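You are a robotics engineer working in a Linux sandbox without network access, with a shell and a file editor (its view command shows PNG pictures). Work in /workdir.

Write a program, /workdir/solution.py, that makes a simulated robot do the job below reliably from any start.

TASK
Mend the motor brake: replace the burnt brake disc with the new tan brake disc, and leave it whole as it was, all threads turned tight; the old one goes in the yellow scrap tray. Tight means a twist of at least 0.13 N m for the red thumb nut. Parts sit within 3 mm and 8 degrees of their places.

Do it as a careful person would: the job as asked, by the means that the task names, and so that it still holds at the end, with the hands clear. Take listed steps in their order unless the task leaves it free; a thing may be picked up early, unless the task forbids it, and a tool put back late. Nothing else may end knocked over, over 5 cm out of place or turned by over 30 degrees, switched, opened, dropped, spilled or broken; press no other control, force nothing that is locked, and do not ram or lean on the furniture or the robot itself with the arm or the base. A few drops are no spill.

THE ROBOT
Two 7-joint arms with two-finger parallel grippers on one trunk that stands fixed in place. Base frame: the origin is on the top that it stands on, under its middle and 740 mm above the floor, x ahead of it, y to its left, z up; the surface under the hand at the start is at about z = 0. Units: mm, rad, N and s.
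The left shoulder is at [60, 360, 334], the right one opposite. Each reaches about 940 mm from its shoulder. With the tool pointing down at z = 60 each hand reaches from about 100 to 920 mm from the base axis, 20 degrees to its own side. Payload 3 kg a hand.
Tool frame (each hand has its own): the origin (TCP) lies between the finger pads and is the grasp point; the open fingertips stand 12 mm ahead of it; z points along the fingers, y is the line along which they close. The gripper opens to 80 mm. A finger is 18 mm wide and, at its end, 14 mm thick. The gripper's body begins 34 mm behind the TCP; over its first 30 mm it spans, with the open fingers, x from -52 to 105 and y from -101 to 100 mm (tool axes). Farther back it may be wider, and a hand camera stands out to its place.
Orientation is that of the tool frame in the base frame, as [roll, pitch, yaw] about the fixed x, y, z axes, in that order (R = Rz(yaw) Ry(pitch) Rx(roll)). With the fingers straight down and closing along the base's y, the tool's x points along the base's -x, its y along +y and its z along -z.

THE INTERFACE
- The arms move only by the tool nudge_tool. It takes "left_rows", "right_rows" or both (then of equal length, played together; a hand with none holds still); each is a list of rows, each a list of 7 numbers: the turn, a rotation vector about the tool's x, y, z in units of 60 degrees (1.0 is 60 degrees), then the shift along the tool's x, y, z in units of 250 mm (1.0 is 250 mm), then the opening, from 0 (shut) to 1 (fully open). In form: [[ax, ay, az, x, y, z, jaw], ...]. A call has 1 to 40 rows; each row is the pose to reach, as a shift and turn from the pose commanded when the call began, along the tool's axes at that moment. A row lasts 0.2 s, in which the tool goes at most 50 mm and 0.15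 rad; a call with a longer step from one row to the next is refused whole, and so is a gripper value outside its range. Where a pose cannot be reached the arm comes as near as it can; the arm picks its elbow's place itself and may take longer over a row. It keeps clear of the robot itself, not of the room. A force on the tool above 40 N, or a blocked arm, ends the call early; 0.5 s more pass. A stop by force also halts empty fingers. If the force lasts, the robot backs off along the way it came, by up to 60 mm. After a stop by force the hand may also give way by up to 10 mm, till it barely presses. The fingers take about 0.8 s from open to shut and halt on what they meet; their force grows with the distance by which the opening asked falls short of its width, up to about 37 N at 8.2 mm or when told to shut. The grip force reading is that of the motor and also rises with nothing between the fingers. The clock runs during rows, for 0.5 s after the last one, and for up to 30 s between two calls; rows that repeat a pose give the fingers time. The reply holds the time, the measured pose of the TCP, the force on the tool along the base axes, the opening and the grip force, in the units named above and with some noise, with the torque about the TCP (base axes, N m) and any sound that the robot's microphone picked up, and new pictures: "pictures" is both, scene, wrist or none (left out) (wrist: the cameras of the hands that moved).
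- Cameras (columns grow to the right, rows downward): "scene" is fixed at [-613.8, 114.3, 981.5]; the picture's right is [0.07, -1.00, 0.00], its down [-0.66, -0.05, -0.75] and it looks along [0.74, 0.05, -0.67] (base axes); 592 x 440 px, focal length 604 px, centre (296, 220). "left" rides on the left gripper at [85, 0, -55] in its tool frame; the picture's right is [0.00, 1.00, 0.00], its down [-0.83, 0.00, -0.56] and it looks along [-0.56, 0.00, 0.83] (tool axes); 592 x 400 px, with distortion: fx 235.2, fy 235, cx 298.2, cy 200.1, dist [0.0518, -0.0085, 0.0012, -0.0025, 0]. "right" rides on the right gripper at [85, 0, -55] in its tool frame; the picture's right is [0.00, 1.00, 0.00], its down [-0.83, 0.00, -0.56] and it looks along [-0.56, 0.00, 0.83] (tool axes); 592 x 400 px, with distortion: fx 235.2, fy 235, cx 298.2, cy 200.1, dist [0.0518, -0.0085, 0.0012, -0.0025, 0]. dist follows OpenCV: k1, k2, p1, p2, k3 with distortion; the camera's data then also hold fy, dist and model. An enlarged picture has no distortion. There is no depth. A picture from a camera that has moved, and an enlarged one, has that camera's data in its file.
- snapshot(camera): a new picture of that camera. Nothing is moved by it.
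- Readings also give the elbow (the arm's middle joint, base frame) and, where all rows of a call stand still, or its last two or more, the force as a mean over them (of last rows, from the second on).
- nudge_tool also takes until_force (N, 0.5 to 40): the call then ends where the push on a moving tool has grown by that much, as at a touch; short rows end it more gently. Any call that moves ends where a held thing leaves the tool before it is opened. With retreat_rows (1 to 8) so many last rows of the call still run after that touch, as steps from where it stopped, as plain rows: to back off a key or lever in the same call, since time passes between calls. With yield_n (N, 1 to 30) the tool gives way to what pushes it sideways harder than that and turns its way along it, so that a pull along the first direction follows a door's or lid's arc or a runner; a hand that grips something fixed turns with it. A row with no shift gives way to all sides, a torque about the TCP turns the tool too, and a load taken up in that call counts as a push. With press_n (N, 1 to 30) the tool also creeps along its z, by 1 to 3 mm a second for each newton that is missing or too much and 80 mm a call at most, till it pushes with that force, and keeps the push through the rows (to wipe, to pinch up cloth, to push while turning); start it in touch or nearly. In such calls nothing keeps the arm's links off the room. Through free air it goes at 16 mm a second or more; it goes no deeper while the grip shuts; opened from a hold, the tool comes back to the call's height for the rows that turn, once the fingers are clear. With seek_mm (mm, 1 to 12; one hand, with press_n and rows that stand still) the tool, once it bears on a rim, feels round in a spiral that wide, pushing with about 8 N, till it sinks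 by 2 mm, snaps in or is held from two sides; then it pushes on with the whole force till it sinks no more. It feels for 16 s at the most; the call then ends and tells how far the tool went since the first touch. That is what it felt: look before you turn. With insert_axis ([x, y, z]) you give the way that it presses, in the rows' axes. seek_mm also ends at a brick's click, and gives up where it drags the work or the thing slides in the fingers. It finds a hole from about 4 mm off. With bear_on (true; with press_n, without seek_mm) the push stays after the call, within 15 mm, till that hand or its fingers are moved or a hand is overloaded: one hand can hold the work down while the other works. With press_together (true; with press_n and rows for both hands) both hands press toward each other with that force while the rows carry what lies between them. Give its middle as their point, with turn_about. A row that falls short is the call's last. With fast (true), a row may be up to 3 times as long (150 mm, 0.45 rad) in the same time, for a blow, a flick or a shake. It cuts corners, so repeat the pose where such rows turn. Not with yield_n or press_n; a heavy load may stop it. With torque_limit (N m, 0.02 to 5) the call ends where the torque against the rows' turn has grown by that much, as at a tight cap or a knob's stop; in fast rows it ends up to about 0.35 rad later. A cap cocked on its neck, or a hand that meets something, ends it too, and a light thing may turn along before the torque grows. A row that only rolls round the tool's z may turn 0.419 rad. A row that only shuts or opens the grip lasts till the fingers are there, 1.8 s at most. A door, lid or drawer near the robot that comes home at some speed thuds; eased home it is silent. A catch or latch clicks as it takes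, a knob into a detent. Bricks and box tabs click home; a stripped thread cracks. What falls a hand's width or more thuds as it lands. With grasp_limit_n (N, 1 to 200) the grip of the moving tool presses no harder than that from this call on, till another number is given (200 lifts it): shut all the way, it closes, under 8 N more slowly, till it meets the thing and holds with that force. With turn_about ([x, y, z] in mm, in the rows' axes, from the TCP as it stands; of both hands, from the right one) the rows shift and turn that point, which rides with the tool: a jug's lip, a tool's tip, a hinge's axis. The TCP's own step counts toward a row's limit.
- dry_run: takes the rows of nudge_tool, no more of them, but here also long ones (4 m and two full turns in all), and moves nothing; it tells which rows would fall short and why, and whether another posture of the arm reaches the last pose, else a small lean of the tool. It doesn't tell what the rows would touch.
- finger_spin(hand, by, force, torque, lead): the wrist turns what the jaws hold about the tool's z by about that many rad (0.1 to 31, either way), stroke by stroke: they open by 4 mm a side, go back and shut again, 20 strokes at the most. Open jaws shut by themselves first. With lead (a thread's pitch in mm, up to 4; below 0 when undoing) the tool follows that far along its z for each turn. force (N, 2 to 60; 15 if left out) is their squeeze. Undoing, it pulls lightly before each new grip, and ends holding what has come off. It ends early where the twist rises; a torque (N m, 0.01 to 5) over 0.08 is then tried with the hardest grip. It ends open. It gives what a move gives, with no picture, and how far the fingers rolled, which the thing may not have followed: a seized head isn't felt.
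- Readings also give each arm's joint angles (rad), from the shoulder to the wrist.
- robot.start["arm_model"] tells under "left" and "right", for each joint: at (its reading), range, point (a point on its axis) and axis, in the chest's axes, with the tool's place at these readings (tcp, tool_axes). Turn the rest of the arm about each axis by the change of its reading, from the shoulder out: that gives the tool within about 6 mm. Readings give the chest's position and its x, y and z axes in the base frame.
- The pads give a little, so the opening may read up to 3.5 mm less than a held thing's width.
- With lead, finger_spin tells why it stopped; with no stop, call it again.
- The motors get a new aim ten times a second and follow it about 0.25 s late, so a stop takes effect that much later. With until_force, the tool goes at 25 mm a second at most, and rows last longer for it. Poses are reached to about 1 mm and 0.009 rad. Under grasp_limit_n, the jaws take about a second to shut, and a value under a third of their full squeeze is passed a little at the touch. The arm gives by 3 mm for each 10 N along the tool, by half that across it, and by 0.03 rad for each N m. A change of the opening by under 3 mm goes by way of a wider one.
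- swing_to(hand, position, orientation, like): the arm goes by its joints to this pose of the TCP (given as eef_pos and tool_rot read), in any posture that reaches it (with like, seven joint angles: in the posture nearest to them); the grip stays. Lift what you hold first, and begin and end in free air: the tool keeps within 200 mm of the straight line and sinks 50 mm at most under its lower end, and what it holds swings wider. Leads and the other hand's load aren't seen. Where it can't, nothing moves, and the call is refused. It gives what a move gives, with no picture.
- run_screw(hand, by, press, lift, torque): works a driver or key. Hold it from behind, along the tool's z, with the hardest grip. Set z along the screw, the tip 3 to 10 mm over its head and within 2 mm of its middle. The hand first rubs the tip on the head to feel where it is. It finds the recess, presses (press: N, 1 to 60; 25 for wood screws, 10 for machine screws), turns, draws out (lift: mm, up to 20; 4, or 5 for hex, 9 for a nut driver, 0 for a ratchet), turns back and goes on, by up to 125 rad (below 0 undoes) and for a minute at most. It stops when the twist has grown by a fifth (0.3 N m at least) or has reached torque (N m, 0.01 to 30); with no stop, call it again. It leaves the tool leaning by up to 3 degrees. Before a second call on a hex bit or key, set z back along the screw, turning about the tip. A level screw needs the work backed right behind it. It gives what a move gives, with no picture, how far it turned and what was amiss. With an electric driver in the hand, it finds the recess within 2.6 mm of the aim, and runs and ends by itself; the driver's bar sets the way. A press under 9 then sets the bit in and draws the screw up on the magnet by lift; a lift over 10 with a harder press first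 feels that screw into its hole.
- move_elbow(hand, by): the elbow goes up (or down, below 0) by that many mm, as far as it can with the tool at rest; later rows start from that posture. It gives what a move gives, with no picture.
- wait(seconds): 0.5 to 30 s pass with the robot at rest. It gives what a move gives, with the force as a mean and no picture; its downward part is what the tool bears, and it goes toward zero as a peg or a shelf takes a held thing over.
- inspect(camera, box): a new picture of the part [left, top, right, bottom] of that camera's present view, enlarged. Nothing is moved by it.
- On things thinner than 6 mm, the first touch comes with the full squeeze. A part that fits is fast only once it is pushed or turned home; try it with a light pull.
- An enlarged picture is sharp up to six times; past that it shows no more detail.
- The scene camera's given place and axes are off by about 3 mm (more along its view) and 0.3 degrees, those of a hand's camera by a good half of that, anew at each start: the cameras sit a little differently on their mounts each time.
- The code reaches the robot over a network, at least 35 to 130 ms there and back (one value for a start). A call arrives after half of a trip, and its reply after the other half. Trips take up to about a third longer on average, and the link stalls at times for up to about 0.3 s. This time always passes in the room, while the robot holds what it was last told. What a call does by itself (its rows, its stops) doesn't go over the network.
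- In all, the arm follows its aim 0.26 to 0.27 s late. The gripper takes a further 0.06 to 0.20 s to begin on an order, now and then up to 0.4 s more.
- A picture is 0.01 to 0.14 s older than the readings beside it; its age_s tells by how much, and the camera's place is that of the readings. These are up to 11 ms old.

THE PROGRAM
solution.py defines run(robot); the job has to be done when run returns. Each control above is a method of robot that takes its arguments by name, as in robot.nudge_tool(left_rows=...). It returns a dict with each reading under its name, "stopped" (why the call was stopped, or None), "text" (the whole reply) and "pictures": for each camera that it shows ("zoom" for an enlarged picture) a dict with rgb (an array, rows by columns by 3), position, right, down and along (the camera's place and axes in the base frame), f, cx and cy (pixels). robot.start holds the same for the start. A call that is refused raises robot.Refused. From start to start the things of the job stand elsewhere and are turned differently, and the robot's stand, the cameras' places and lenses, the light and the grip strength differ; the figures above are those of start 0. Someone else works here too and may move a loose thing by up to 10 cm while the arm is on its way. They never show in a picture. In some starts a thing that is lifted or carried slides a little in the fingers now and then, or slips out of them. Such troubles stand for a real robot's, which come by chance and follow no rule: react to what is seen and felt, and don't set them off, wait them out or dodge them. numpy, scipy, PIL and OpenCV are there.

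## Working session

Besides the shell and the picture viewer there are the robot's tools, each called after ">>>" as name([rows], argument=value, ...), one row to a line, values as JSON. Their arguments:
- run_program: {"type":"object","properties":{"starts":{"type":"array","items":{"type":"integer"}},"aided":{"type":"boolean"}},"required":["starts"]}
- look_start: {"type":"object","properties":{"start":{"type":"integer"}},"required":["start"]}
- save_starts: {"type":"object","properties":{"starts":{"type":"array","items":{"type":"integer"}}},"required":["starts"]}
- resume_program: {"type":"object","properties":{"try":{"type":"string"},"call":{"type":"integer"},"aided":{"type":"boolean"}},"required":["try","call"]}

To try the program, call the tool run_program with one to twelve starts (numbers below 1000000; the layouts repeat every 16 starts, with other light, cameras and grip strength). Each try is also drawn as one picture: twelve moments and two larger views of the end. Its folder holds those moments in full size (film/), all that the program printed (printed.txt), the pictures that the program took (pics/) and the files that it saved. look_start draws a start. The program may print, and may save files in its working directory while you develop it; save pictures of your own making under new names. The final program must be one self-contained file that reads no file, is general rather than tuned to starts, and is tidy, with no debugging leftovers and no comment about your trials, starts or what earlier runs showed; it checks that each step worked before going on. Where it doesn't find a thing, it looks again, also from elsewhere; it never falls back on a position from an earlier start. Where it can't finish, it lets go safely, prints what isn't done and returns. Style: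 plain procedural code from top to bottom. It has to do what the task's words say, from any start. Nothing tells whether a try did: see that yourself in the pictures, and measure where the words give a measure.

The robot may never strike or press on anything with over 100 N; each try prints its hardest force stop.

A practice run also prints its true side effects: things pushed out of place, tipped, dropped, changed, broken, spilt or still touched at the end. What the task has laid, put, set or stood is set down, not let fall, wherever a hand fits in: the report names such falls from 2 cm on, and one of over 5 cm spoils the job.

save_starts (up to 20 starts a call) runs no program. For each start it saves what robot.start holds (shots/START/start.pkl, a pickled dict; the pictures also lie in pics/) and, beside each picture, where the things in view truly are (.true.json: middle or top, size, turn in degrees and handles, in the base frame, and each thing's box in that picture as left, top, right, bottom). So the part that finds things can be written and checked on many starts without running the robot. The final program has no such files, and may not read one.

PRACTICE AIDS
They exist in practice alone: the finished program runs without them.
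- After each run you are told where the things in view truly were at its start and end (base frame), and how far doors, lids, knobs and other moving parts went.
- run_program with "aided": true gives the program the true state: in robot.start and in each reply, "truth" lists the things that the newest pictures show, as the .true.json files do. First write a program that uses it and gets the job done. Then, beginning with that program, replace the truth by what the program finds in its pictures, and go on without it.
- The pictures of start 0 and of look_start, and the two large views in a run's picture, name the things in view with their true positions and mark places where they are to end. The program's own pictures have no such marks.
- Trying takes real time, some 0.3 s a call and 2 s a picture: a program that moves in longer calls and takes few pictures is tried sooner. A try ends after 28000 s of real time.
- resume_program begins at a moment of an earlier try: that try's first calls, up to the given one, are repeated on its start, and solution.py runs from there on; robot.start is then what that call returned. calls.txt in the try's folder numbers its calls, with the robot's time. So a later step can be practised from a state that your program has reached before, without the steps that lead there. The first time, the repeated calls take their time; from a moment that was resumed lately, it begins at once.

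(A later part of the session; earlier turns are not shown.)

```bash
cd /workdir; sed -n 420,920p dev/main.py
```

```text
    """A round patch of a part's plane as seen from above, with each pixel's place as a complex number."""
    steps = np.linspace(-radius, radius, 141)
    x, y = np.meshgrid(steps, steps, indexing="ij")
    values = sample(picture, shade, project(picture, origin + np.dstack([x, y, 0 * x]) @ axes.T))
    return np.nan_to_num(values, nan=float(np.nanmedian(picture[shade]))), x + 1j * y


def square_turn(pictures, origin, axes):
    """The turn of the square hole in a disc's hub, from the directions of the edges round it."""
    total = 0
    for picture in pictures:
        values, at = level_view(picture, "light", origin + 18 * axes[:, 2], axes, 12)
        dx, dy = np.gradient(cv2.GaussianBlur(values, (0, 0), 1.2))
        slope = (dx + 1j * dy)[(np.abs(at) > 6) & (np.abs(at) < 11)]
        total += np.sum(np.abs(slope) * np.exp(4j * np.angle(slope)))
    return np.angle(total) / 4


def plate_turn(picture, place):
    """The turn of the plate's corners, roughly."""
    values, at = level_view(picture, "warm", place[:3] + 4 * UP, np.eye(3), 58)
    return np.angle(np.sum((values * np.exp(3j * np.angle(at)))[(np.abs(at) > 36) & (np.abs(at) < 58)])) / 3


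# ---------------------------------------------------------------- keeping clear

def solid(at, radius, height, yaw=0.0, half=(0, 0), slope=None):
    """An upright block with rounded sides; with a slope, it rises from its -x side."""
    return np.array(at[:2], float), radius, height, turn("z", yaw)[:2, :2], np.array(half, float), slope


def gap(points, block):
    """How far points lie outside a solid."""
    at, radius, height, axes, half, slope = block
    local = (points[..., :2] - at) @ axes
    aside = np.linalg.norm(np.maximum(np.abs(local) - half, 0), axis=-1) - radius
    above = points[..., 2] - height
    if slope:
        above = np.maximum(above, (points[..., 2] - slope * (local[..., 0] + half[0] + radius)) / np.hypot(1, slope))
    return np.maximum(aside, above)


def part_points(kind):
    """Points on a part's underside, on its flange and on its hub, in its own frame."""
    part = PARTS[kind]
    steps = np.linspace(-1, 1, 2 * (part["radius"] // 10) + 3)
    face = lattice(steps, steps, [0])
    face /= np.maximum(np.linalg.norm(face, axis=1, keepdims=True), 1)
    return np.concatenate([face * part["radius"], face * part["radius"] + part["flange"] * UP,
                           face * part["width"] / 2 + part["height"] * UP])


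def floor_of(kind, origin, axes):
    """The height of a part's lowest point."""
    return origin[..., 2] + (part_points(kind) @ axes[2]).min()


def part_blocks(name):
    place, part = places[name], PARTS[kind_of(name)]
    hub = solid(place, part["width"] / 2, place[2] + part["height"])
    if name != "plate":
        return [hub, solid(place, part["radius"], place[2] + part["flange"])]
    return [hub] + [solid(place[:3] - 20 * heading(corner), 14, place[2] + part["flange"], corner, (0, 39))
                    for corner in place[3] + THIRD * np.arange(3)]


def obstacles(skip):
    things = {**solids, **{name: part_blocks(name) for name in places}}
    return [block for name, blocks in things.items() if name not in skip for block in blocks]


def in_sight(point, radius, pose, skip):
    """Whether nothing stands between a circle about a point and the hand camera at this pose."""
    rim = ring(radius, [5], point[:3])[::4]
    rays = rim + np.linspace(0, 1, 40)[:, None, None] * (pose[:3] + tool_axes(*pose[3:]) @ CAMERA - rim)
    return all(gap(rays, block).min() > 0 for block in obstacles(skip))


def clearance(poses, opening, skip=()):
    """For each pose, the least gap between the hand, with what it holds, and the things round it."""
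    body, points = np.concatenate([held.get("points", np.empty((0, 3))), *fingers(opening), GRIPPER]), []
    for pose in poses:
        hand_at = pose[:3] + body @ tool_axes(*pose[3:]).T
        forearm = hand_at[-32:] - 90 * heading(bearing(pose))
        points.append(np.concatenate([hand_at, forearm]))
    points = np.array(points)
    return np.min([gap(points, block).min(axis=1) for block in obstacles(skip)], axis=0)


def shoulder():
    return world["shoulders"][world["side"]]


def bearing(point):
    return np.arctan2(*(point[:2] - shoulder())[::-1])


def in_reach(pose):
    """Whether the arm takes this pose without folding up, stretching out, running out of roll or meeting the bench."""
    axes = tool_axes(*pose[3:])
    stretch = np.linalg.norm((pose[:3] - WRIST * axes[:, 2])[:2] - shoulder())
    return 335 < stretch < 790 and -1.8 < pose[3] - bearing(pose) < 3.4 and pose[2] + (GRIPPER @ axes[2]).min() > 5


# ---------------------------------------------------------------- moving

def note(reply):
    """Keep the readings. The aim is the hand's place without the scatter of the single move."""
    now.update(reply)
    if np.linalg.norm(tool()[0] - world["aim"]) > 6:
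        world["aim"] = tool()[0]
    return reply


def reading(name):
    return now[f"{world['side']}_{name}"]


def for_arm(rows):
    return {f"{world['side']}_rows": rows}


def tool():
    return np.array(reading("eef_pos"), float), Rotation.from_euler("xyz", reading("tool_rot")).as_matrix()


def work_with(side, opening):
    """Go on with this arm, whose jaws were last told this opening."""
    world.update(side=side, opening=opening)
    world["aim"] = tool()[0]


def hand():
    position, axes = tool()
    middle = bearing(position) + 0.8
    yaw = middle + wrap(np.arctan2(-axes[0, 1], axes[1, 1]) - middle)
    return np.array([*position, yaw, np.arctan2(axes[2, 0], -axes[2, 2])])


def raised(pose, by):
    return pose + [0, 0, by, 0, 0]


def by_the_foot(pose):
    """Whether the fingers are so low and so near the brake that they may be under its flange."""
    return pose[2] < 50 and np.linalg.norm(pose[:2] - seats["cover"][:2]) < 110


def above(pose, by):
    """The pose from which the hand comes down by this much: plumb, or along its fingers by the brake's foot."""
    axis = tool_axes(*pose[3:])[:, 2] if by_the_foot(pose) else UP
    return pose + [*(by * axis / axis[2]), 0, 0]


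def path(start, goals, step):
    poses = []
    for goal in goals:
        count = int(max(np.linalg.norm((goal - start)[:3]) / step, np.linalg.norm((goal - start)[3:]) / 0.13)) + 1
        poses += [start + (goal - start) * k / count for k in range(1, count + 1)]
        start = goal
    return poses


def rows_for(poses):
    position, axes = world["aim"], tool()[1]
    rows, last = [], np.zeros(3)
    for pose in poses:
        spin = Rotation.from_matrix(axes.T @ tool_axes(*pose[3:])).as_rotvec()
        last = spin if np.linalg.norm(spin - last) < np.pi else spin * (1 - 2 * np.pi / np.linalg.norm(spin))
        rows.append([*last * 3 / np.pi, *axes.T @ (pose[:3] - position) / 250, world["opening"] / 80])
    return rows


def roll_row(angle, opening=0):
    return [0, 0, angle * 3 / np.pi, 0, 0, 0, opening / 80]


def play(robot, rows, **options):
    """Play rows and tell whether they ran through; a part that has left the fingers is a trouble."""
    shift = tool()[1] @ rows[-1][3:6] * 250
    reply = robot.nudge_tool(**for_arm(rows), **options)
    world["aim"] = world["aim"] + shift
    stopped = note(reply)["stopped"]
    trust = 1 if stopped or "press_n" in options else 0.25 * shift.any()
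    world["aim"] += trust * (tool()[0] - world["aim"])
    if held and reading("grip_width") < 0.7 * min(held["width"], PARTS[kind_of(held["name"])]["width"]):
        name = held["name"]
        held.clear()
        raise RuntimeError(f"the {name} slipped out of the fingers")
    return not stopped


def move(robot, *goals, step=30, **options):
    poses = path(hand(), goals, step)
    return all(play(robot, rows_for(poses[k:k + 40]), **options) for k in range(0, len(poses), 40))


def set_jaws(robot, opening):
    world["opening"] = min(opening, 80)
    for _ in range(3):
        if play(robot, [roll_row(0, world["opening"])]):
            return


def swing(robot, side, pose, like):
    *position, yaw, lean = pose
    note(robot.swing_to(hand=side, position=position, orientation=[np.pi, -lean, wrap(yaw - np.pi)], like=like))


def perch(robot, side, yaw):
    """Swing an arm to this bearing, with its elbow on top and its hand high and upright."""
    pose = [*(world["shoulders"][side] + 480 * heading(yaw)[:2]), 620, yaw, 0]
    swing(robot, side, pose, [yaw if side == "right" else -yaw, -0.1, 0, 1.5, 0, 1.8, 0])


def ways_to(goal):
    """Ways to a pose, each as low as is safe: straight there, then with the turn made over the brake."""
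    start = hand()
    if np.abs(goal - start)[[0, 1]].max() < 8 and np.abs(goal - start)[3:].max() < 0.03:
        yield [goal]
        return
    out = [above(start, 60)] if by_the_foot(start) else []
    start = out[0] if out else start
    routes = [[start, goal]]
    if "cover" in seats:
        hub = seats["cover"][:2]
        yaws = np.clip([start[3], goal[3]], bearing(hub) - 1.75, bearing(hub) + 3.35)
        routes.append([start, np.array([*hub, 0, yaws[0], start[4]]), np.array([*hub, 0, yaws[1], goal[4]]), goal])
    for route in routes:
        for z in np.arange(min(start[2], goal[2], 445), 460, 15):
            way = [np.array([*pose[:2], z, *pose[3:]]) for pose in route]
            way[0][2], way[-1][2] = max(z, start[2]), max(z, goal[2])
            if clearance(path(way[0], way, 20), max(world["opening"], reading("grip_width"))).min() > world["berth"]:
                yield out + way + [goal]
                break


def travel(robot, way):
    """Follow a way in short legs, lifting the elbow whenever it has swung out to the side; tell whether it was free."""
    poses = [hand()] + path(hand(), way, 30)
    leg = 10 if np.abs(poses[-1] - poses[0])[3:].max() < 0.6 else 5
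    for k in range(1, len(poses), leg):
        free = move(robot, *poses[k:k + leg], step=40)
        if abs((reading("elbow")[:2] - shoulder()) @ heading(bearing(hand()) + np.pi / 2)[:2]) > 100:
            note(robot.move_elbow(hand=world["side"], by=120))
        if not free:
            misses = np.linalg.norm((poses[k - 1:k + leg] - hand()) * [1, 1, 1, 200, 200], axis=1)
            move(robot, *poses[k - 1:k + misses.argmin()][::-1])
            return False
    return True


def approach(robot, poses, height, needed=True):
    """Travel to this height over the first pose that the arm can take, and return that pose."""
    for pose in poses:
        for way in ways_to(above(pose, height)):
            trial = path(hand(), way + [pose], 40)
            rows = rows_for(trial[::-1 - len(trial) // 40][::-1])
            if "every row is in reach" in robot.dry_run(**for_arm(rows))["text"]:
                if not travel(robot, way):
                    world["failed"].append(pose)
                    world["berth"] += 15
                    raise RuntimeError("the hand met something on its way")
                if np.linalg.norm((hand() - way[-1])[:3]) < 6:
                    return pose
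                break
    if needed:
        raise RuntimeError("the hand cannot get there")
    return None


def free_poses(pose_at, opening, skip, leans, yaw, least=None):
    """Poses pose_at(yaw, lean) that keep clear, best first: with the first lean, roomy, near the yaw and not failed before.

    Unless a least gap is given, the roomiest ones are taken even if they are a tight squeeze.
    """
    facing = bearing(pose_at(0, 0))
    poses = [pose_at(facing + off, lean) for lean in leans for off in np.arange(-1.75, 3.4, np.pi / 36)]
    poses = np.array([pose for pose in poses if in_reach(pose)])
    if not len(poses):
        return []
    room, lean = clearance(poses, opening, skip), np.abs(poses[:, 4] - leans[0])
    cost = (lean > 0) + 5 * lean + 12 / room.clip(1, 30) + 0.2 * np.abs(poses[:, 3] - yaw) \
        + 0.1 * (poses[:, 3] - facing - 0.5) ** 2 + 20 * has_failed(poses)
    least = np.clip(room.max() - 2, -10, 0) if least is None else least
    return [poses[k] for k in np.argsort(cost) if room[k] > least]


def has_failed(poses):
    """How often the hand has met something with its fingers about as in these poses."""
    return sum((np.linalg.norm((poses - failed)[..., :3], axis=-1) < 20) & (np.abs(wrap(poses - failed, np.pi)[..., 3]) < 0.5)
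               for failed in world["failed"])


# ---------------------------------------------------------------- looking

def keep(reply, name):
    note(reply)
    return dict(reply["pictures"][name], tool=tool(), opening=reading("grip_width"))


def look(robot):
    return keep(robot.snapshot(camera="right"), "right")


def zoom(robot, point, radius):
    """An enlarged picture of a ball of this radius about a point."""
    (position, axes), lens = tool(), world["lens"]
    back = axes @ lens["tool"][1].T
    view = dict(lens, position=position + back @ (lens["position"] - lens["tool"][0]),
                **{key: back @ lens[key] for key in ("right", "down", "along")})
    size = np.array(lens["rgb"].shape[1::-1])
    half = np.clip(radius * lens["f"] / ((point - view["position"]) @ view["along"]) / size[1], 1 / 12, 0.5) * size
    middle = np.clip(project(view, point), half, size - half)
    return keep(robot.inspect(camera="right", box=[int(v) for v in (*(middle - half), *(middle + half))]), "zoom")


def lookouts(robot):
    """Pictures from high over the bench."""
    pictures = []
    for *eye, yaw in LOOKOUTS:
        pose = np.array([*(eye - tool_axes(yaw, 0.6) @ CAMERA), yaw, 0.6])
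        approach(robot, [pose + [back, -back, 0, 0, 0] for back in (0, 20, 40, 60)], 0)
        pictures.append(look(robot))
    return pictures


def examine(robot, name, point, reach):
    """Look for a part about a point, from above and from two sides; return its origin and axes, or None."""
    radius, pictures = reach + PARTS[kind_of(name)]["radius"], []

    def pose_at(yaw, lean):
        return np.array([*(point - tool_axes(yaw, lean) @ (CAMERA + (230 + radius / 2) * SIGHT)), yaw, lean])

    set_jaws(robot, 80)
    for lean, off in ((0.4, 0.5), (-0.2, 1.7), (-0.2, -0.7)):
        poses = free_poses(pose_at, 80, (), [lean, lean + 0.2], bearing(point) + off, 15)
        if lean < 0 and point[2] < 60:
            poses = sorted(poses, key=lambda pose: not in_sight(point, radius - reach, pose, ()))
        if approach(robot, poses, 0, needed=False) is not None:
            pictures.append(zoom(robot, point, radius))
    found = fit_fallen(pictures, kind_of(name), point, reach) if len(pictures) > 1 else None
    if found and name == "disc":
        return found[0], found[1] @ turn("z", square_turn(pictures, *found))
    return found


def hunches(robot, name):
    """Points about which a part may lie, likeliest first, each with how far off it may be."""
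    kind, middle = kind_of(name), PARTS[kind_of(name)]["height"] / 2 * UP
    taken = [solid(place, PARTS[kind_of(other)]["radius"] + 10, place[2] + PARTS[kind_of(other)]["height"] + 6)
             for other, place in places.items()]
    taken += [solid(seats["cover"], 76, 106)] + [world["tray"]] * (kind in ("cover", "plate"))
    if name in doubts:
        yield doubts.pop(name)[:3] + middle, 25
    for at in spots(kind, [look(robot)], taken):
        yield at + middle, 25
    yield np.array([*seats["cover"][:2], 95]) + middle / 2, 66
    for at in spots(kind, lookouts(robot), taken):
        yield at + middle, 25


def measure(robot, name):
    """The exact place of a part that stands upright about where it should, or None."""
    kind, part, place = kind_of(name), PARTS[kind_of(name)], places[name]
    picture = zoom(robot, place[:3] + part["height"] / 2 * UP, 1.15 * part["radius"] + 12)
    yaw = place[3] + wrap(plate_turn(picture, place) - place[3], THIRD) if kind == "plate" else place[3]
    spread = [8, 8, 3 * (kind == "cover"), 0, 0, 0.2 * (kind == "plate")]
    origin, axes, share = fit_outline([picture], part["outline"], place[:3], turn("z", yaw), spread, 8, slack_of(kind))
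    if share < (0.85 if kind == "nut" else 0.6):
        return None
    yaw = square_turn([picture], origin, np.eye(3)) if kind == "disc" else yaw_of(axes)
    return np.array([*origin[:2], place[2], yaw])


def fit_tray(pictures):
    """The tray's middle and axes, or None if it does not show."""
    fits = [fit_outline(pictures, TRAY, at, turn("z", yaw), [15, 15, 0, 0, 0, 0.3], 24)
            for at in spots("tray", pictures)[:1] for yaw in np.arange(8) * np.pi / 8]
    middle, axes, share = max(fits, key=lambda fit: fit[2], default=(None, None, 0))
    return (middle, axes) if share > 0.3 else None


def locate_tray(robot, pictures):
    fit = fit_tray(pictures) or fit_tray(lookouts(robot))
    if fit is None:
        raise RuntimeError("the tray is nowhere to be seen")
    middle, yaw = fit[0], yaw_of(fit[1])
    world["tray"] = solid(middle, 8, 31, yaw, (63, 53))
    solids["tray"] = [solid(middle + out * heading(side), 3, 31, side, (0, 126 - out))
                      for out, side in zip((68, 58, 68, 58), yaw + np.arange(4) * np.pi / 2)]


# ---------------------------------------------------------------- taking and putting

def pad_height(lean):
    """How far the middle of the pads' lower half stands over the lowest corner of the fingertips."""
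    return 6 * np.cos(lean) + 9 * abs(np.sin(lean))


def grip_pose(kind, place, yaw, lean):
    """The pose that has the pads' lower half on the part's hub and the fingertips just over its flange."""
    pads = place[:3] + (PARTS[kind]["grip"] - 12 + pad_height(lean)) * UP
    return np.array([*(pads - 6 * tool_axes(yaw, lean)[:, 2]), yaw, lean])


def carry_pose(place, yaw, lean):
    """The pose that has the held part at this place."""
    axes = tool_axes(yaw, lean)
    return np.array([*(place[:3] - axes @ held["at"])[:2], place[2] - (held["points"] @ axes[2]).min(), yaw, lean])


def held_place():
    position, axes = tool()
    return np.array([*(position + axes @ held["at"]), hand()[3] + held["yaw"]])


def upright_lean(axis, pose):
    """The lean at which a part with this axis stands upright, once it is gripped from this pose."""
    x, _, z = axis @ tool_axes(*pose[3:])
    return np.arctan2(x, -z)


def grasp(robot, name, origin, axes, askew=False):
    """Shut the jaws on a part and note how it lies in them."""
    set_jaws(robot, 0)
    places.pop(name, None)
    pose, width = hand(), reading("grip_width")
    if width < 1 if askew else abs(width - PARTS[kind_of(name)]["width"]) > 2.5:
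        raise RuntimeError(f"the fingers did not close on the {name}")
    at, lean = (origin - pose[:3]) @ tool()[1] * [1, askew, 1], upright_lean(axes[:, 2], pose)
    held.update(name=name, at=at, lean=lean, yaw=yaw_of(axes) - pose[3], width=width, askew=askew,
                points=at + part_points(kind_of(name)) @ tool_axes(0, lean))


def release_opening():
    return held["width"] + 10 if held["askew"] else PARTS[kind_of(held["name"])]["opening"]


def release(robot):
    name, opening = held["name"], release_opening()
    (doubts if held["askew"] else places)[name] = held_place()
    held.clear()
    set_jaws(robot, opening)
    move(robot, raised(hand(), 30))


def withdraw(robot, height=260):
    """Set down what is still held, let go and lift the hand clear."""
    if held:
        move(robot, raised(hand(), -hand()[2]), step=3, until_force=4)
        release(robot)
    if world["opening"] == 0:
        set_jaws(robot, reading("grip_width") + 10)
    if hand()[2] < height:
        clear = above(hand(), 60)
        move(robot, clear, raised(clear, max(height - clear[2], 0)))


def descend(robot, name, pose):
    """Lower the open fingers round a part till they are there or touch."""
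    if np.any(np.abs(hand() - above(pose, 60)) > [8, 8, 10, 0.03, 0.03]):
        approach(robot, [pose], 60)
    move(robot, pose, step=4, until_force=4)
    if hand()[2] > pose[2] + 4:
        world["failed"].append(pose)
        if name in places:
            doubts[name] = places.pop(name)
        raise RuntimeError(f"the hand met something over the {name}")


def take_askew(robot, name, origin, axes):
    """Take a part however it lies, by its hub, across its rim or by its wall, leaning so that it can be righted."""
    kind, part, axis = kind_of(name), PARTS[kind_of(name)], axes[:, 2]
    if axis[2] > (-0.3 if "wall" in part else 0.8):
        opening, out, depth = part["opening"] + 4, 0, None
    elif "wall" in part:
        opening, (out, depth) = 31, part["wall"]
    else:
        opening, out, depth = 2 * part["radius"] + 12, 0, part["flange"] / 2

    def pose_at(side, yaw, lean):
        along = depth or part["grip"] - 12 + pad_height(upright_lean(axis, [0, 0, 0, yaw, lean]))
        outward = np.cross(axis, np.cross(heading(yaw + side * np.pi / 2), axis))
        pads = origin + along * axis + out * outward
        pads[2] = max(pads[2], floor_of(kind, origin, axes) + 2 + pad_height(lean))
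        return np.array([*(pads - 6 * tool_axes(yaw, lean)[:, 2]), yaw, lean])

    def drawback(pose):
        skew, lean = abs(axis @ tool_axes(*pose[3:])[:, 1]), upright_lean(axis, pose)
        if out and kind == "plate":
            skew += 2 * abs(wrap(np.arctan2(*(origin - pose[:3])[1::-1]) - yaw_of(axes), THIRD))
        strain = (np.pi - abs(lean)) / 3 if upside_down(name, lean) else max(lean - 0.8, -0.5 - lean, 0)
        return has_failed(pose), int(skew / 0.15), round(strain, 1)

    set_jaws(robot, opening)
    leans = sorted(0.1 * np.arange(-7, 11), key=abs)
    poses = [pose for side in ((-1, 1) if out else (0,))
             for pose in free_poses(lambda *angles: pose_at(side, *angles), opening, (), leans, hand()[3])]
    descend(robot, name, approach(robot, sorted(poses, key=drawback), 60))
    grasp(robot, name, origin, axes, askew=True)
```

```bash
cd /workdir; sed -n 920,1430p dev/main.py
```

```text
    grasp(robot, name, origin, axes, askew=True)


def upside_down(name, lean):
    """Whether a part that would stand upright at this lean has to be turned over from hand to hand."""
    return name not in NUTS and abs(lean) > 2.2


def turn_over(robot):
    """Hold a part out by its underside, and have the left hand take its hub and stand it on the bench."""
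    name, part, square = held["name"], PARTS[kind_of(held["name"])], np.pi / 2
    lean = wrap(held["lean"] - np.pi)
    position = MEETING - tool_axes(square, lean - square) @ held["at"]
    approach(robot, [np.array([*position, square, lean])], 0)
    swing(robot, "right", [*position, square, lean - square], OFFERING)
    origin, axes, offered = held_place()[:3], turn("x", -square), dict(held)
    near, pose = (np.array([*(origin + (part["grip"] + by) * axes[:, 2]), -square, -square]) for by in (110, 2))
    perch(robot, "left", AHEAD)
    swing(robot, "left", near, RECEIVING)
    held.clear()
    work_with("left", part["opening"] + 12)
    try:
        move(robot, pose, step=4, until_force=4)
        grasp(robot, name, origin, axes)
        note(robot.nudge_tool(right_rows=[roll_row(0, min(offered["width"] + 10, 80))]))
        offered.clear()
        move(robot, near, step=10)
        perch(robot, "right", 0.6)
        perch(robot, "left", AHEAD)
        park(robot)
    finally:
        if offered:
            set_jaws(robot, part["opening"] + 12)
            move(robot, near)
        withdraw(robot, 450)
        work_with("right", 0 if offered else 80)
        held.update(offered)
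        for side, yaw in (("left", AHEAD), ("left", ASIDE), ("right", 0.6)):
            perch(robot, side, yaw)


def recover(robot, name):
    """Find a part whose place is not known; if it lies askew or on top of something, stand it on the bench."""
    part = PARTS[kind_of(name)]
    for _ in range(6):
        if name in places:
            return
        found = next(filter(None, (examine(robot, name, *hunch) for hunch in hunches(robot, name))), None)
        if found is None:
            raise RuntimeError(f"the {name} is nowhere to be seen")
        origin, axes = found
        floor, level = 4 * in_tray(origin), axes[2, 2] > np.cos(3 / part["radius"])
        if (level and origin[2] < floor + 4) or (name == "burnt disc" and floor and origin[2] < 30):
            places[name] = np.array([*origin[:2], floor, yaw_of(axes)])
        elif level and name in NUTS and np.linalg.norm(origin - loose_seat(name)[:3]) < 4:
            places[name] = loose_seat(name)
        else:
            doubts[name] = origin
            take_askew(robot, name, origin, axes)
            (turn_over if upside_down(name, held["lean"]) else park)(robot)
    raise RuntimeError(f"the {name} cannot be stood upright")


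def pick(robot, name, leans=LEANS, yaw=None):
    """Look where a part is now, and take hold of it."""
    kind, part = kind_of(name), PARTS[kind_of(name)]
    for _ in range(5):
        recover(robot, name)
        if on_brake(name) and kind == "nut":
            return unscrew(robot, name)
        place, skip = places[name], fitted() if on_brake(name) else [name]
        set_jaws(robot, part["opening"])
        poses = free_poses(lambda *angles: grip_pose(kind, place, *angles), part["opening"], skip, leans,
                           hand()[3] if yaw is None else yaw)
        pose = approach(robot, poses, 60, needed=False)
        found = place if on_brake(name) and "plate" in seats else None
        if found is None and pose is not None and in_sight(place, part["radius"], hand(), skip):
            found = measure(robot, name)
        if found is None:
            doubts[name] = places.pop(name)
            recover(robot, name)
            set_jaws(robot, part["opening"])
        else:
            places[name] = found
        if np.linalg.norm((places[name] - place)[:3]) < 3:
            if pose is None:
                raise RuntimeError(f"there is no room to grip the {name}")
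            descend(robot, name, grip_pose(kind, places[name], *pose[3:]))
            return grasp(robot, name, places[name][:3], turn("z", places[name][3]))
    raise RuntimeError(f"the {name} was not found")


def lower(robot, pose):
    """Lower the held part till it bears; tell whether that was at about the expected height."""
    if move(robot, raised(pose, 8), step=5, until_force=4):
        if move(robot, raised(pose, -14), step=1.5, until_force=3):
            return False
    return hand()[2] < pose[2] + 10


def free_spots(name, others):
    """Spots of bare bench for a part, within easy reach and out of the way; best first."""
    radius, cells = PARTS[kind_of(name)]["radius"], GRID[::3, ::3]

    def distance(point):
        return np.linalg.norm(cells - point[:2], axis=-1)

    reach, brake = distance(world["shoulders"]["right"]), distance(seats["cover"])
    tall = 50 * (name == "cover")
    # Each margin with what is tight for it, and what is ample.
    margins = [(world["room"][::3, ::3] - radius, 12, 35), (world["edge"][::3, ::3], 125, 190),
               (reach, 350, 420), (-reach, -785, -690 - tall), (brake - radius, 100 + tall, 135 + 3 * tall),
               (cells[..., 0], 60, 130), (distance(np.zeros(2)), 150, 200),
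               (distance(world["shoulders"]["left"]), 220, 300),
               (gap(np.dstack([cells, 0 * reach]), world["tray"]) - radius, 15 + tall, 40 + tall)]
    for other, place in others.items():
        wide = 50 * ("cover" in (name, other))
        margins.append((distance(place) - radius - PARTS[kind_of(other)]["radius"], 20 + wide / 2, 45 + wide))
    margins += [(distance(point) - radius, 70, 80) for point in world["occupied"]]
    pinch = np.array([(ample - margin) / (ample - tight) for margin, tight, ample in margins]).clip(0)
    good, cost = pinch.max(axis=0) < 1.45, brake / 200 + np.sum(pinch ** 2, axis=0) + 10 * (pinch.max(axis=0) > 1)
    return [np.array([*cell, 0]) for cell in cells[good][np.argsort(cost[good])]]


def roomy(kind, at):
    """Whether the upright hand would have room to take such a part from this spot."""
    return bool(free_poses(lambda *angles: grip_pose(kind, at, *angles), PARTS[kind]["opening"], (), [0], 0, 10))


def parking_poses(name):
    """Poses that stand the held part on the bench, leaving room for the plate while that is to come.

    A part that cannot be righted with one grip goes where the hand can lean the other way for the next.
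    """
    kind, others = kind_of(name), dict(places)
    if on_brake("plate"):
        others.update(next(({"plate": at} for at in free_spots("plate", others) if roomy("plate", at)), {}))
    level = wrap(held["lean"] - np.pi * upside_down(name, held["lean"]))
    lean = np.clip(level, -0.5, 0.8)
    plans = [([lean], abs(level - lean) > 0.6)]
    if held["askew"]:
        plans.append((np.linspace(lean, 0, 9), False))
    for leans, regrip in plans:
        for at in free_spots(name, others):
            if roomy(kind, at):
                poses = free_poses(lambda *angles: carry_pose(at, *angles), release_opening(), (), leans, hand()[3], 10)
                if regrip:
                    again = [grip_pose(kind, at, pose[3], 0.3 - lean) for pose in poses]
                    poses = [pose for pose, grip in zip(poses, again) if in_reach(grip) and clearance([grip], 40) > 20]
                yield from [pose for pose in poses if pose[3] - bearing(at) < 2.4][:1]


def park(robot):
    """Stand the held part on a free spot of the bench."""
    name = held["name"]
    for _ in range(4):
        pose = approach(robot, parking_poses(name), 35)
        if lower(robot, pose):
            release(robot)
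            (places if name in places else doubts)[name][2] = 0
            return
        world["occupied"].append(pose[:2])
    raise RuntimeError(f"there is no free spot for the {name}")


def insert(robot, name):
    """Set the held part on its seat and press it home."""
    part, seat = PARTS[kind_of(name)], seats[name]
    match = hand()[3] + wrap(seat[3] - held_place()[3])
    yaws = match + (part["period"] or np.pi / 12) * np.arange(-24, 25)
    yaws = sorted(yaws, key=lambda yaw: abs(yaw - hand()[3]) + (0 if name == "disc" else 9 * abs(wrap(yaw - match))))
    poses = (carry_pose(seat, yaw, 0) for yaw in yaws)
    pose = approach(robot, (pose for pose in poses if in_reach(pose) and clearance([pose], 60, fitted()) > 5), 135 - seat[2])
    feel_in(robot, pose, part["entry"] - seat[2])
    play(robot, [roll_row(0)] * 8, press_n=12)


def feel_in(robot, pose, depth):
    """Lower the held part into its fit, feeling round about wherever it stands up on an edge."""
    move(robot, raised(pose, depth + 8), step=5, until_force=4)
    move(robot, raised(pose, -5), step=2, until_force=4)
    for twist in (0, 0, 0.07, -0.14, 0.21, -0.28, None):
        if hand()[2] < pose[2] + min(0.65 * depth, 10):
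            return
        if twist is None or (twist and not PARTS[kind_of(held["name"])]["period"]):
            raise RuntimeError(f"the {held['name']} does not go on")
        if twist:
            play(robot, [roll_row(twist * k / 8) for k in range(1, 9)], press_n=6, torque_limit=0.12)
        play(robot, [roll_row(0)] * 5, press_n=10, seek_mm=4)


def feel_height(robot, name):
    """How far a part under the hand stands over its seat, felt with the fingertips."""
    opening, level = PARTS[kind_of(name)]["probe"]
    pose = np.array([*seats[name][:2], seats[name][2] + level + 12, hand()[3], 0])
    set_jaws(robot, opening)
    move(robot, raised(pose, -5), step=1.3, until_force=3)
    height = hand()[2] - pose[2]
    move(robot, raised(hand(), 25))
    return height


# ---------------------------------------------------------------- the nuts

def stroke_middle(name):
    """The yaw at which the jaws stand square to the line from a stud to the shaft."""
    seat = seats[name]
    inward = np.arctan2(*(seats["plate"] - seat)[1::-1])
    for yaw in sorted(inward + np.pi * np.arange(-2, 3), key=lambda yaw: abs(yaw - bearing(seat) - 0.8)):
        poses = [grip_pose("nut", seat, yaw + end * STROKE / 2, 0) for end in (-1, 0, 1)]
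        if all(map(in_reach, poses)) and clearance(poses, 27, fitted()).min() > 5:
            return yaw
    raise RuntimeError(f"there is no room to turn {name}")


def stroke_pose(name, way):
    """The pose from which a nut on its stud is turned; way 1 does it up."""
    return grip_pose("nut", places[name], stroke_middle(name) + way * STROKE / 2, 0)


def reach_nut(robot, name, way):
    """Bring the open fingers down round a nut on its stud."""
    set_jaws(robot, PARTS["nut"]["opening"])
    pose = approach(robot, [stroke_pose(name, way)], 30)
    if not move(robot, pose, step=4, until_force=6):
        raise RuntimeError(f"the hand met something over {name}")


def grip_anew(robot, name, way):
    """Let go of the nut, roll back to the beginning of a stroke and grip it there."""
    pose = stroke_pose(name, way)
    set_jaws(robot, PARTS["nut"]["opening"])
    back = hand()[3] - pose[3]
    if abs(back) > 0.1:
        play(robot, [roll_row(back * k / 5, world["opening"]) for k in range(1, 6)])
    move(robot, pose)
    set_jaws(robot, 0)
    if abs(reading("grip_width") - PARTS["nut"]["width"]) > 2.5:
        del places[name]
        raise RuntimeError(f"{name} is not on its stud")


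def strokes(robot, name, way, **options):
    """Give a nut four strokes, about one turn, and end with it gripped; tell whether they ran through."""
    grip_anew(robot, name, way)
    forth = [roll_row(way * STROKE * k / 4) for k in range(5)]
    back = [roll_row(way * STROKE * k / 4, PARTS["nut"]["opening"]) for k in range(4, -1, -1)]
    height = places[name][2] - seats[name][2] - way * 4 * STROKE / (2 * np.pi)
    places[name] = seats[name] + [0, 0, np.clip(height, 0, THREAD), 0]
    return play(robot, forth[1:] + (back + forth) * 3, **options)


def comes_off(robot):
    """Pull lightly at the gripped nut and tell whether it follows."""
    start = hand()
    move(robot, raised(start, 4), step=2)
    return hand()[2] - start[2] > 2 and reading("contact_force")[2] > -3


def unscrew(robot, name):
    reach_nut(robot, name, -1)
    for _ in range(12):
        strokes(robot, name, -1)
        if places[name][2] > seats[name][2] + THREAD - 0.1:
            low = hand()[2]
            if comes_off(robot):
                return grasp(robot, name, places[name][:3] + (hand()[2] - low) * UP, np.eye(3))
    raise RuntimeError(f"{name} does not come off")


def set_on_stud(robot, name):
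    loose, middle = loose_seat(name), stroke_middle(name)
    pose = approach(robot, [carry_pose(loose, np.clip(hand()[3], middle - 0.6, middle + 0.6), 0)], 30)
    feel_in(robot, pose, PARTS["nut"]["entry"] - loose[2])
    held.clear()
    places[name] = loose


def run_down(robot, name):
    """Start the nut between the fingers on its thread, and turn it till it bears."""
    for _ in range(4):
        strokes(robot, name, 1, press_n=4, torque_limit=0.12)
        if not comes_off(robot):
            break
        move(robot, raised(hand(), -8), step=1.5, until_force=3)
        places[name] = loose_seat(name)
    else:
        raise RuntimeError(f"{name} does not take the thread")
    for _ in range(12):
        if not strokes(robot, name, 1, torque_limit=0.1):
            set_jaws(robot, PARTS["nut"]["opening"])
            move(robot, raised(hand(), 30))
            height = feel_height(robot, name)
            places[name] = seats[name] + [0, 0, np.clip(height, 0, THREAD), 0]
            if height < 1.3:
                return
            reach_nut(robot, name, 1)
    raise RuntimeError(f"{name} does not run down")


def turn_against(robot, name, twist):
    """Do a nut up by one slow stroke, as far as this twist takes it; return how far the hand turned."""
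    grip_anew(robot, name, 1)
    start = hand()[3]
    play(robot, [roll_row(STROKE * k / 24) for k in range(1, 25)], torque_limit=twist)
    return start - hand()[3]


def tighten(robot, name):
    """Turn a nut well past the twist asked for, till a fresh grip meets a firm twist at once."""
    reach_nut(robot, name, 1)
    for _ in range(4):
        turn_against(robot, name, 0.28)
        turn_against(robot, name, 0.28)
        if turn_against(robot, name, 0.18) < 0.25:
            places[name] = seats[name].copy()
            set_jaws(robot, PARTS["nut"]["opening"])
            move(robot, raised(hand(), 30))
            return
    raise RuntimeError(f"{name} does not get tight")


# ---------------------------------------------------------------- the job

def make_room(robot):
    """Lift both hands and stand the left arm aside."""
    note(robot.nudge_tool(left_rows=[[0, 0, 0, 0, 0, -0.16 * k, 1] for k in (1, 2, 3)],
                          right_rows=[[0, 0, 0, 0, 0, -0.12 * k, 1] for k in (1, 2, 3)]))
    perch(robot, "left", ASIDE)


def survey(robot):
    """Find the bare bench, the tray, the brake and the new disc."""
    overhead = lookouts(robot)
    map_bench([dict(robot.start["pictures"][side], opening=80) for side in ("left", "right")] + overhead)
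    locate_tray(robot, overhead)
    brakes = spots("brake", overhead)
    if not brakes:
        raise RuntimeError("the brake is nowhere to be seen")
    seats["cover"] = np.array([*brakes[0][:2], PARTS["cover"]["seat"], 0])
    places["cover"] = seats["cover"].copy()
    solids["brake"] = [solid(brakes[0], 72, 125)]
    solids["clutter"] = [solid(at, 17, 19) for at in spots("clutter", overhead)]
    for at in spots("disc", overhead, [world["tray"], *solids["brake"]])[:1]:
        places["disc"] = np.array([*at, 0])


def take_off(robot, name):
    recover(robot, name)
    if on_brake(name):
        pick(robot, name)
        if name == "cover" and held_place()[2] > 40:
            seats[name] = held_place() * [1, 1, 0, 1] + [0, 0, PARTS[name]["seat"], 0]
        park(robot)


def measure_brake(robot):
    """Find the open brake's axis and studs, and with them the error of the camera's mount."""
    centre, pictures = seats["cover"][:3] * [1, 1, 0], []
    set_jaws(robot, 80)
    for off, aside, height in ((1.6, 60, 215), (3.0, 80, 165), (1.0, 85, 160), (-0.2, 60, 270), (-1.4, 70, 175)):
        yaw = bearing(centre) + off
        approach(robot, [np.array([*(centre + (85 - aside) * heading(yaw) + height * UP), yaw, 0])], 0)
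        pictures.append(zoom(robot, centre + 100 * UP, 76))
    values, at = level_view(pictures[0], "red", centre + 102 * UP, np.eye(3), 62)
    yaw = np.angle(np.sum((values > 0.12) * np.exp(3j * np.angle(at)))) / 3
    outline = [(points + at + PARTS[kind]["seat"] * UP, shade)
               for kind, at in zip(["wheel"] + 3 * ["nut"], [0, *STUDS]) for points, shade in PARTS[kind]["outline"]]
    spread = [5, 5, 0, 0, 0, 0.1, 1.7, 1.7, 1.7, 0.003, 0.003, 0.003]
    centre, axes, share = fit_outline(pictures, outline, centre, turn("z", yaw), spread, 4)
    if share < 0.6:
        world["mount"] = np.zeros(6)
        raise RuntimeError("the open brake does not look as it should")
    yaw = yaw_of(axes)
    solids["brake"] = [solid(centre, 82, 12), solid(centre, 68, 78), solid(centre, 10, 122)]
    seats["cover"][:2] = centre[:2]
    for name in ("wheel", "plate", "burnt disc"):
        seats[name] = np.array([*centre[:2], PARTS[kind_of(name)]["seat"], yaw])
    for name, stud in zip(NUTS, STUDS):
        seats[name] = np.array([*(centre + axes @ stud)[:2], PARTS["nut"]["seat"], 0])
        solids["brake"] += [solid(seats[name], 6, 87), solid(seats[name], 4, 105)]
    places.update({name: seat.copy() for name, seat in seats.items() if name != "cover"})


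def measure_square(robot):
    """Find how the shaft's square is turned, from the hole of the disc on it."""
    seat, pictures = seats["burnt disc"], []
    for off in (1.4, 0.6, -0.2):
        yaw = bearing(seat) + off
        approach(robot, [np.array([*(seat[:3] + 65 * heading(yaw) + 100 * UP), yaw, 0])], 0)
        pictures.append(zoom(robot, seat[:3] + 18 * UP, 20))
    seats["disc"] = np.array([*seat[:3], square_turn(pictures, seat[:3], np.eye(3))])


def tray_poses(pose_at, leans):
    """Poses pose_at(spot, yaw, lean) for spots about the middle of the tray's floor."""
    middle, _, _, axes, _, _ = world["tray"]
    floor = [np.array([*(middle + axes @ shift), 4]) for shift in ((0, 0), (14, 0), (-14, 0), (0, 14), (0, -14))]
    return [pose for at in floor
            for pose in free_poses(lambda *angles: pose_at(at, *angles), 38, ["burnt disc"], leans, bearing(at), 2)]


def scrap_old_disc(robot):
    name = "burnt disc"
    recover(robot, name)
    if in_tray(places[name]):
        return
    plans = tray_poses(lambda *plan: grip_pose("burnt", *plan), LEANS[::2])
    pick(robot, name, sorted(LEANS, key=lambda lean: abs(lean - plans[0][4])) if plans else LEANS)
    for _ in range(4):
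        before = world["tray"][0]
        pose = approach(robot, tray_poses(carry_pose, held["lean"] + np.array(LEANS[:9])), 125)
        locate_tray(robot, [look(robot)])
        if np.linalg.norm(world["tray"][0] - before) < 10:
            move(robot, raised(pose, 35), step=15)
            if lower(robot, pose):
                release(robot)
                doubts[name] = places.pop(name)
                recover(robot, name)
                if in_tray(places[name]):
                    return
                break
    raise RuntimeError("the burnt disc is not in the tray")


def pick_upright(robot, name, yaw=None):
    """Take a fresh hold of a part with the hand upright, by way of a free spot if it stands in a tight one."""
    for _ in range(3):
        pick(robot, name, yaw=yaw)
        if abs(held["lean"]) < 0.04:
            return
        park(robot)
    raise RuntimeError(f"the {name} cannot be taken upright")


def refit(robot, name):
    pick_upright(robot, name)
    insert(robot, name)
    release(robot)
    places[name] = seats[name].copy()
    if abs(feel_height(robot, name)) > 1.5:
        doubts[name] = places.pop(name)
        raise RuntimeError(f"the {name} is not on its seat")


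def refit_nut(robot, name):
    recover(robot, name)
    if on_brake(name):
        reach_nut(robot, name, 1)
    else:
        pick_upright(robot, name, stroke_middle(name))
        set_on_stud(robot, name)
    run_down(robot, name)


JOB = [
    ("make room", make_room),
    ("look the bench over", survey),
    ("take off the cover", take_off, "cover"),
    ("measure the brake", measure_brake),
    ("take off the code wheel", take_off, "wheel"),
    *[(f"take off {name}", take_off, name) for name in NUTS],
    ("take off the pressure plate", take_off, "plate"),
    ("measure the shaft's square", measure_square),
    ("put the burnt disc in the tray", scrap_old_disc),
    ("fit the new disc", refit, "disc"),
    ("refit the pressure plate", refit, "plate"),
    *[(f"refit {name}", refit_nut, name) for name in NUTS],
    *[(f"tighten {name}", tighten, name) for name in NUTS],
    ("refit the code wheel", refit, "wheel"),
    ("refit the cover", refit, "cover"),
]


def attempt(robot, text, step, *arguments):
    """Do one step of the job, beginning it anew after a trouble; tell whether it got done."""
    for _ in range(5):
        try:
            if held:
                park(robot)
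            step(robot, *arguments)
            return True
        except (RuntimeError, robot.Refused) as trouble:
            print(f"{text}: {trouble}")
            if not held:
                withdraw(robot)
    return False


def begin(robot):
    world.update(side="right", aim=np.zeros(3), mount=np.zeros(6), opening=80, berth=14, occupied=[], failed=[])
    world["lens"] = keep(robot.start, "right")
    left, right = (np.add(robot.start["arm_model"][side]["point"][0], now["chest position"])[:2]
                   for side in ("left", "right"))
    world["shoulders"] = dict(left=left, right=right)
    solids["robot"] = [solid((0, 0), 45, 100), solid((0, 0), 70, 1), solid(left, 85, 400), solid(left, 100, 10),
                       solid(right, 100, 10)]
    solids["leaflet"] = []


def run(robot):
    begin(robot)
    for done, entry in enumerate(JOB):
        if not attempt(robot, *entry):
            print("Not done:", ", ".join(text for text, *_ in JOB[done:]))
            break
    withdraw(robot)
```

```bash
cd /workdir; cat dev/tail.py; cat dev/build.py; cat dev/ed.py; cat dev/sum.sh
```

```text
# ======================= development hooks =======================
import pickle, base64, zlib, time, builtins, traceback, functools
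np.set_printoptions(precision=2, suppress=True, linewidth=200)
_log = open('log.txt', 'w'); _n = [0]; _depth = [0]; _wall = [1e9]
def L(*a): builtins.print((f"{_n[0]:4d} {now.get('time', 0):6.1f} " + ' '.join(str(x) for x in a)).replace('array', '').replace('np.float64', '').replace('np.', '').replace('  ', ' ').replace('  ', ' ').replace('(right hand): the force on the tool changed by as much as', 'touch'), file=_log, flush=True)
def print(*a): L('!!', *a); 'Not done' in a[0] and builtins.print(*a)
def T(r, names=None):
    t = r.get('truth'); t = t['things'] if isinstance(t, dict) else t
    return [x for x in t or [] if not names or any(n in x['name'] for n in names)]
class Proxy:
    def __init__(s, r): s.r = r; s.start = r.start; s.Refused = r.Refused
    def __getattr__(s, k):
        def f(**kw):
            _n[0] += 1
            r = getattr(s.r, k)(**kw)
            if k == 'dry_run':
                if 'every row' not in r['text']: L('dry', r['text'][28:120])
                return r
            e = r.get('right_elbow')
            if e: _wall[0] = min(_wall[0], (844 - e[0] + e[1]) / 1.414)
            snd = {a: b for a, b in r.items() if 'sound' in a or 'heard' in a or 'micro' in a}
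            if r.get('stopped') or snd or (VERBOSE and k == 'nudge_tool'):
                sd = 'left' if 'left_rows' in kw else 'right'
                L('  >', sd[0], len(kw.get(sd + '_rows', [])), {a: b for a, b in kw.items() if 'rows' not in a}, (r.get('stopped') or '').replace('(right hand): the force on the tool changed by as much as', 'touch').replace('(right hand): ', '')[:60], snd or '', r[sd + '_eef_pos'], 'F', r[sd + '_contact_force'], 'T', r[sd + '_wrist_torque'][2], [x['yaw'] for x in T(r, ['thumb']) if np.linalg.norm(np.subtract(x['centre'][:2], r['right_eef_pos'][:2])) < 4], 'w', r[sd + '_grip_width'])
            if k == 'move_elbow': L('elbow', now['right_elbow'], '->', e, 'tcp', np.subtract(r['right_eef_pos'], now['right_eef_pos']))
            if k == 'inspect' and not VERBOSE is None and False:
                xs = [x for x in T(r) if 'centre' in x and np.linalg.norm(np.array(x['centre'][:2]) - now['right_eef_pos'][:2]) < 25]
                if xs: L('  true', [(x['name'].split()[-1], x['centre'], x.get('yaw'), x.get('tilt')) for x in xs])
            return r
        return f
def _trace(name, show=lambda a, r: r):
    fn = globals()[name]
    @functools.wraps(fn)
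    def g(*a, **k):
        _depth[0] += 1
        try: r = fn(*a, **k)
        finally: _depth[0] -= 1
        L(name, show(a, r)); return r
    globals()[name] = g
_quiet = [0]; _fo = fit_outline
def fit_outline(*a):
    r = _fo(*a)
    if not _quiet[0] and a[1] is not TRAY: L('fit_outline', r[0], np.degrees(Rotation.from_matrix(r[1]).as_rotvec()), round(r[2], 2))
    return r
_ff = fit_fallen
def fit_fallen(pictures, kind, point, reach):
    _quiet[0] = 1; t0 = time.time(); r = _ff(pictures, kind, point, reach); _quiet[0] = 0
    xs = [x for x in T(now, [NAMES[kind]])]
    pickle.dump(([{k: v for k, v in p.items() if k not in ('warm', 'cool', 'light', 'dark', 'red')} for p in pictures], kind, point, reach, dict(places), world['mount'], xs, r), open(f'exam_{_n[0]:04d}.pkl', 'wb'))
    L('EXAM', kind, point.round(), reach, len(pictures), '->', r and ((r[0] + r[1][:, 2] * PARTS[kind]['height'] / 2).round(1), round(np.degrees(np.arccos(r[1][2, 2])))), 'true', [(x['centre'], x['tilt']) for x in xs if np.linalg.norm(x['centre'] - point) < 2 * reach], f'{time.time() - t0:.0f}s')
    return r
_rng = np.random.default_rng(); _drops = {}; _travel = travel
def travel(robot, way):
    if CHAOS and world['side'] == 'right' and held and kind_of(held['name']) in ONLY and not held['askew'] and not held.get('rolled'):
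        held['rolled'] = True; key = (_step[0], held['name'])
        if _rng.random() < CHAOS and _drops.get(key, 0) < 1 + (held['name'] in NUTS):
            _drops[key] = _drops.get(key, 0) + 1
            poses = path(hand(), way, 30)[:37]
            near = [k for k, p in enumerate(poses) if np.linalg.norm(p[:2] - seats['cover'][:2]) < 100 and k > 0]
            k = _rng.choice(near) if near and _rng.random() < 0.75 else _rng.integers(len(poses))
            if held['name'] == 'cover': k = _rng.choice([k for k, p in enumerate(poses) if not 20 < np.linalg.norm(p[:2] - seats['cover'][:2]) < 170])
            rows = rows_for((poses + poses[-1:] * 3)[:k + 3])
            for row in rows[k:]: row[6] = (held['width'] + 14) / 80
            L('CHAOS', held['name'], 'at', poses[k], 'off axis', round(np.linalg.norm(poses[k][:2] - seats['cover'][:2])))
            note(robot.nudge_tool(right_rows=rows)); world['aim'] = tool()[0]
            play(robot, [roll_row(0, 0)]); name = held['name']; held.clear(); raise RuntimeError('chaos: fingers shut on something')
    return _travel(robot, way)
_step = [0]
NAMES = {'cover': 'cover', 'wheel': 'wheel', 'nut': 'thumb', 'plate': 'plate', 'disc': 'tan brake', 'burnt': 'burnt'}
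def truly():
    if not held: return ''
    p = held_place(); xs = [x for x in T(now, [NAMES[kind_of(held['name'])]])]
    if not xs: return 'unseen'
    mid = p[:3] + tool()[1] @ tool_axes(0, held['lean']).T @ [0, 0, PARTS[kind_of(held['name'])]['height'] / 2]
    x = min(xs, key=lambda x: np.linalg.norm(x['centre'] - mid))
    return 'HELD', held['name'], (x['centre'] - mid).round(1), x.get('tilt'), reading('grip_width')
_trace('approach', lambda a, r: (r, 'q', np.round(reading('joint angles'), 1), truly()))
_trace('turn_against', lambda a, r: (a[1:], round(r, 2), now['right_wrist_torque'][2], now['right_grip_force'])); _trace('feel_height', lambda a, r: (a[1], round(r, 1))); _trace('lower', lambda a, r: (r, hand()[2] - a[1][2])); _trace('comes_off', lambda a, r: (r, now['right_contact_force']))
_trace('square_turn', lambda a, r: np.degrees(r)); _trace('locate_tray', lambda a, r: world['tray'][0])
_trace('grasp', lambda a, r: (a[1], held['at'], round(held['lean'], 2), reading('grip_width'), reading('grip_force'), reading('contact_force')))
_trace('feel_in', lambda a, r: hand() - a[1]); _trace('measure_brake', lambda a, r: (world['mount'] * [1, 1, 1, 1e3, 1e3, 1e3], seats['plate']))
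_trace('swing', lambda a, r: (a[1], now[a[1] + '_eef_pos'], np.round(now[a[1] + '_joint angles'], 1), now[a[1] + '_elbow'], now['stopped']))
_pics = [0]; _keep = keep
def keep(reply, name):
    p = _keep(reply, name); _pics[0] += 1
    pickle.dump((dict(p), world.get('mount'), dict(held), T(reply)), open(f'pic_{_n[0]:04d}.pkl', 'wb')); return p
_play = play
def play(robot, rows, **options):
    name, z0 = held.get('name'), hand()
    try: return _play(robot, rows, **options)
    except RuntimeError:
        at = hand(); L('SLIP', name, 'from', z0, 'at', at)
        robot.wait(seconds=0.7); r = robot.snapshot(camera='scene'); xs = T(r, [NAMES[kind_of(name)]]); L('LANDED', name, [(x['centre'], x['yaw'], x['tilt']) for x in xs])
        raise
def run(robot):
    robot = Proxy(robot); t0 = time.time()
    first, last = FIRST, LAST
    if STATES and robot.start['time'] > 0:
        _n[0], first, STATE = STATES[min(STATES, key=lambda t: abs(t - robot.start['time']))]; last = min(LAST, first + STEPS - 1)
        for d, v in zip((world, solids, places, seats, held), pickle.loads(zlib.decompress(base64.b64decode(STATE)))): d.update(v)
        if 'side' not in world:
            world.update(side='right', berth=14, shoulders=dict(left=world['left shoulder'], right=world['shoulder'])); world.setdefault('failed', []); world.setdefault('occupied', [])
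            solids['robot'][2] = solid(world['left shoulder'], 85, 400)
        note(robot.start); world['aim'] = tool()[0]
    else: begin(robot)
    try:
        if EXTRA: return extra(robot)
        for i, entry in enumerate(JOB):
            if i < first or i > last: continue
            _step[0] = i; L('=====', i, entry[0], f'real {time.time() - t0:.0f} wall {_wall[0]:.0f}')
            if not attempt(robot, *entry): print('Not done:', entry[0]); break
            pickle.dump((_n[0], (world, solids, places, seats, held)), open(f'state_{i + 1}.pkl', 'wb'))
        withdraw(robot); L('===== end', f'real {time.time() - t0:.0f} wall {_wall[0]:.0f}')
    except Exception: L(traceback.format_exc()); builtins.print('CRASH')
"""build.py [clean] [at=RUN_startN:call[:lost name],...] [steps=n] [last=k] [first=k] [v] [extra=file] [chaos=p] [only=..]"""
import sys,pickle,zlib,base64,glob,numpy as np
a=dict((x.split('=')+[1])[:2] for x in sys.argv[1:])
s=open('/workdir/dev/main.py').read()
if 'clean' not in a:
    states={}
    for item in filter(None,a.get('at','').split(',')):
        run,call,*lost=item.split(':'); d=f'/workdir/runs/{run}'
        sts=sorted((pickle.load(open(f,'rb'))+(int(f.split('state_')[1][:-4]),) for f in glob.glob(d+'/state_*.pkl')),key=lambda x:x[2])
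        if call.startswith('s'): c,st,first=[x for x in sts if x[2]==int(call[1:])][0]; call=c
        else: call=int(call); c,st,first=[x for x in sts if x[0]<=call][-1]
        for k in('room','edge'): st[0][k]=st[0][k].round().astype(np.int16)
        st[0]['lens']={k:v for k,v in st[0]['lens'].items() if k not in('warm','cool','light','dark','red')}; st[0]['lens']['rgb']=np.zeros_like(st[0]['lens']['rgb'])
        for n in lost: st[2].pop(n.replace('_',' '),None)
        t=float([l.split()[1] for l in open(d+'/calls.txt') if l.split()[0]==str(call)][0])
        states[t]=(call,first,base64.b64encode(zlib.compress(pickle.dumps(st,protocol=4),9)).decode()); print('resume',run,'at call',call,'step',first,'time',t)
    s+=f"\n\nSTATES={states!r}\nFIRST={a.get('first',0)}\nSTEPS={a.get('steps',99)}\nLAST={a.get('last',99)}\nVERBOSE={'v' in a}\nCHAOS={a.get('chaos',0)}\nONLY={a.get('only','cover,wheel,nut,plate,disc,burnt')!r}\nEXTRA={'extra' in a}\n"+open('/workdir/dev/tail.py').read()
    if 'extra' in a: s+=open(a['extra']).read()
open('/workdir/solution.py','w').write(s); compile(s,'s','exec'); print(len(s))
import re
P='/workdir/dev/main.py'
class Ed:
    def __init__(s): s.t=open(P).read()
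    def rep(s,a,b):
        assert s.t.count(a)==1,(s.t.count(a),a); s.t=s.t.replace(a,b)
    def fn(s,name,new):
        m=re.search(r'^def '+name+r'\(.*?(?=^\S|\Z)',s.t[0:],re.S|re.M)
        i=m.start(); j=re.search(r'\n\n\n|\Z',s.t[i:]).start()+i
        s.t=s.t[:i]+new.strip('\n')+s.t[j:] if new else s.t[:i]+s.t[j+3:]
    def save(s): compile(s.t,'m','exec'); open(P,'w').write(s.t.rstrip('\n')+'\n')
#!/bin/bash
# sum.sh RUN width n [starts...]
r=$1; w=${2:-150}; n=${3:-8}; shift 3; ds=""; for s in "$@"; do ds="$ds /workdir/runs/${r}_start$s"; done; [ -z "$ds" ] && ds=$(ls -d /workdir/runs/${r}_start*)
for d in $ds; do echo "## ${d##*start}: $(grep ===== $d/log.txt | tail -2 | cut -c1-70 | tr '\n' ' ')"; grep -E "CHAOS|EXAM|SLIP|LANDED|!!|Traceback|Error|blocked|passed its limit" $d/log.txt | grep -v "EXAM burnt.*-> ((" | sed -E 's/\.0([],)])/\1/g; s/, \(\[[0-9]+, [0-9]+, 98\], -?[0-9]+, 0\)//g; s/\. / /g; s/[()]//g' | cut -c1-$w | awk '{k=$0; sub(/^ *[0-9]+ [0-9.]+ /,"",k); if(k!=p) print; p=k}' | head -$n; done
```

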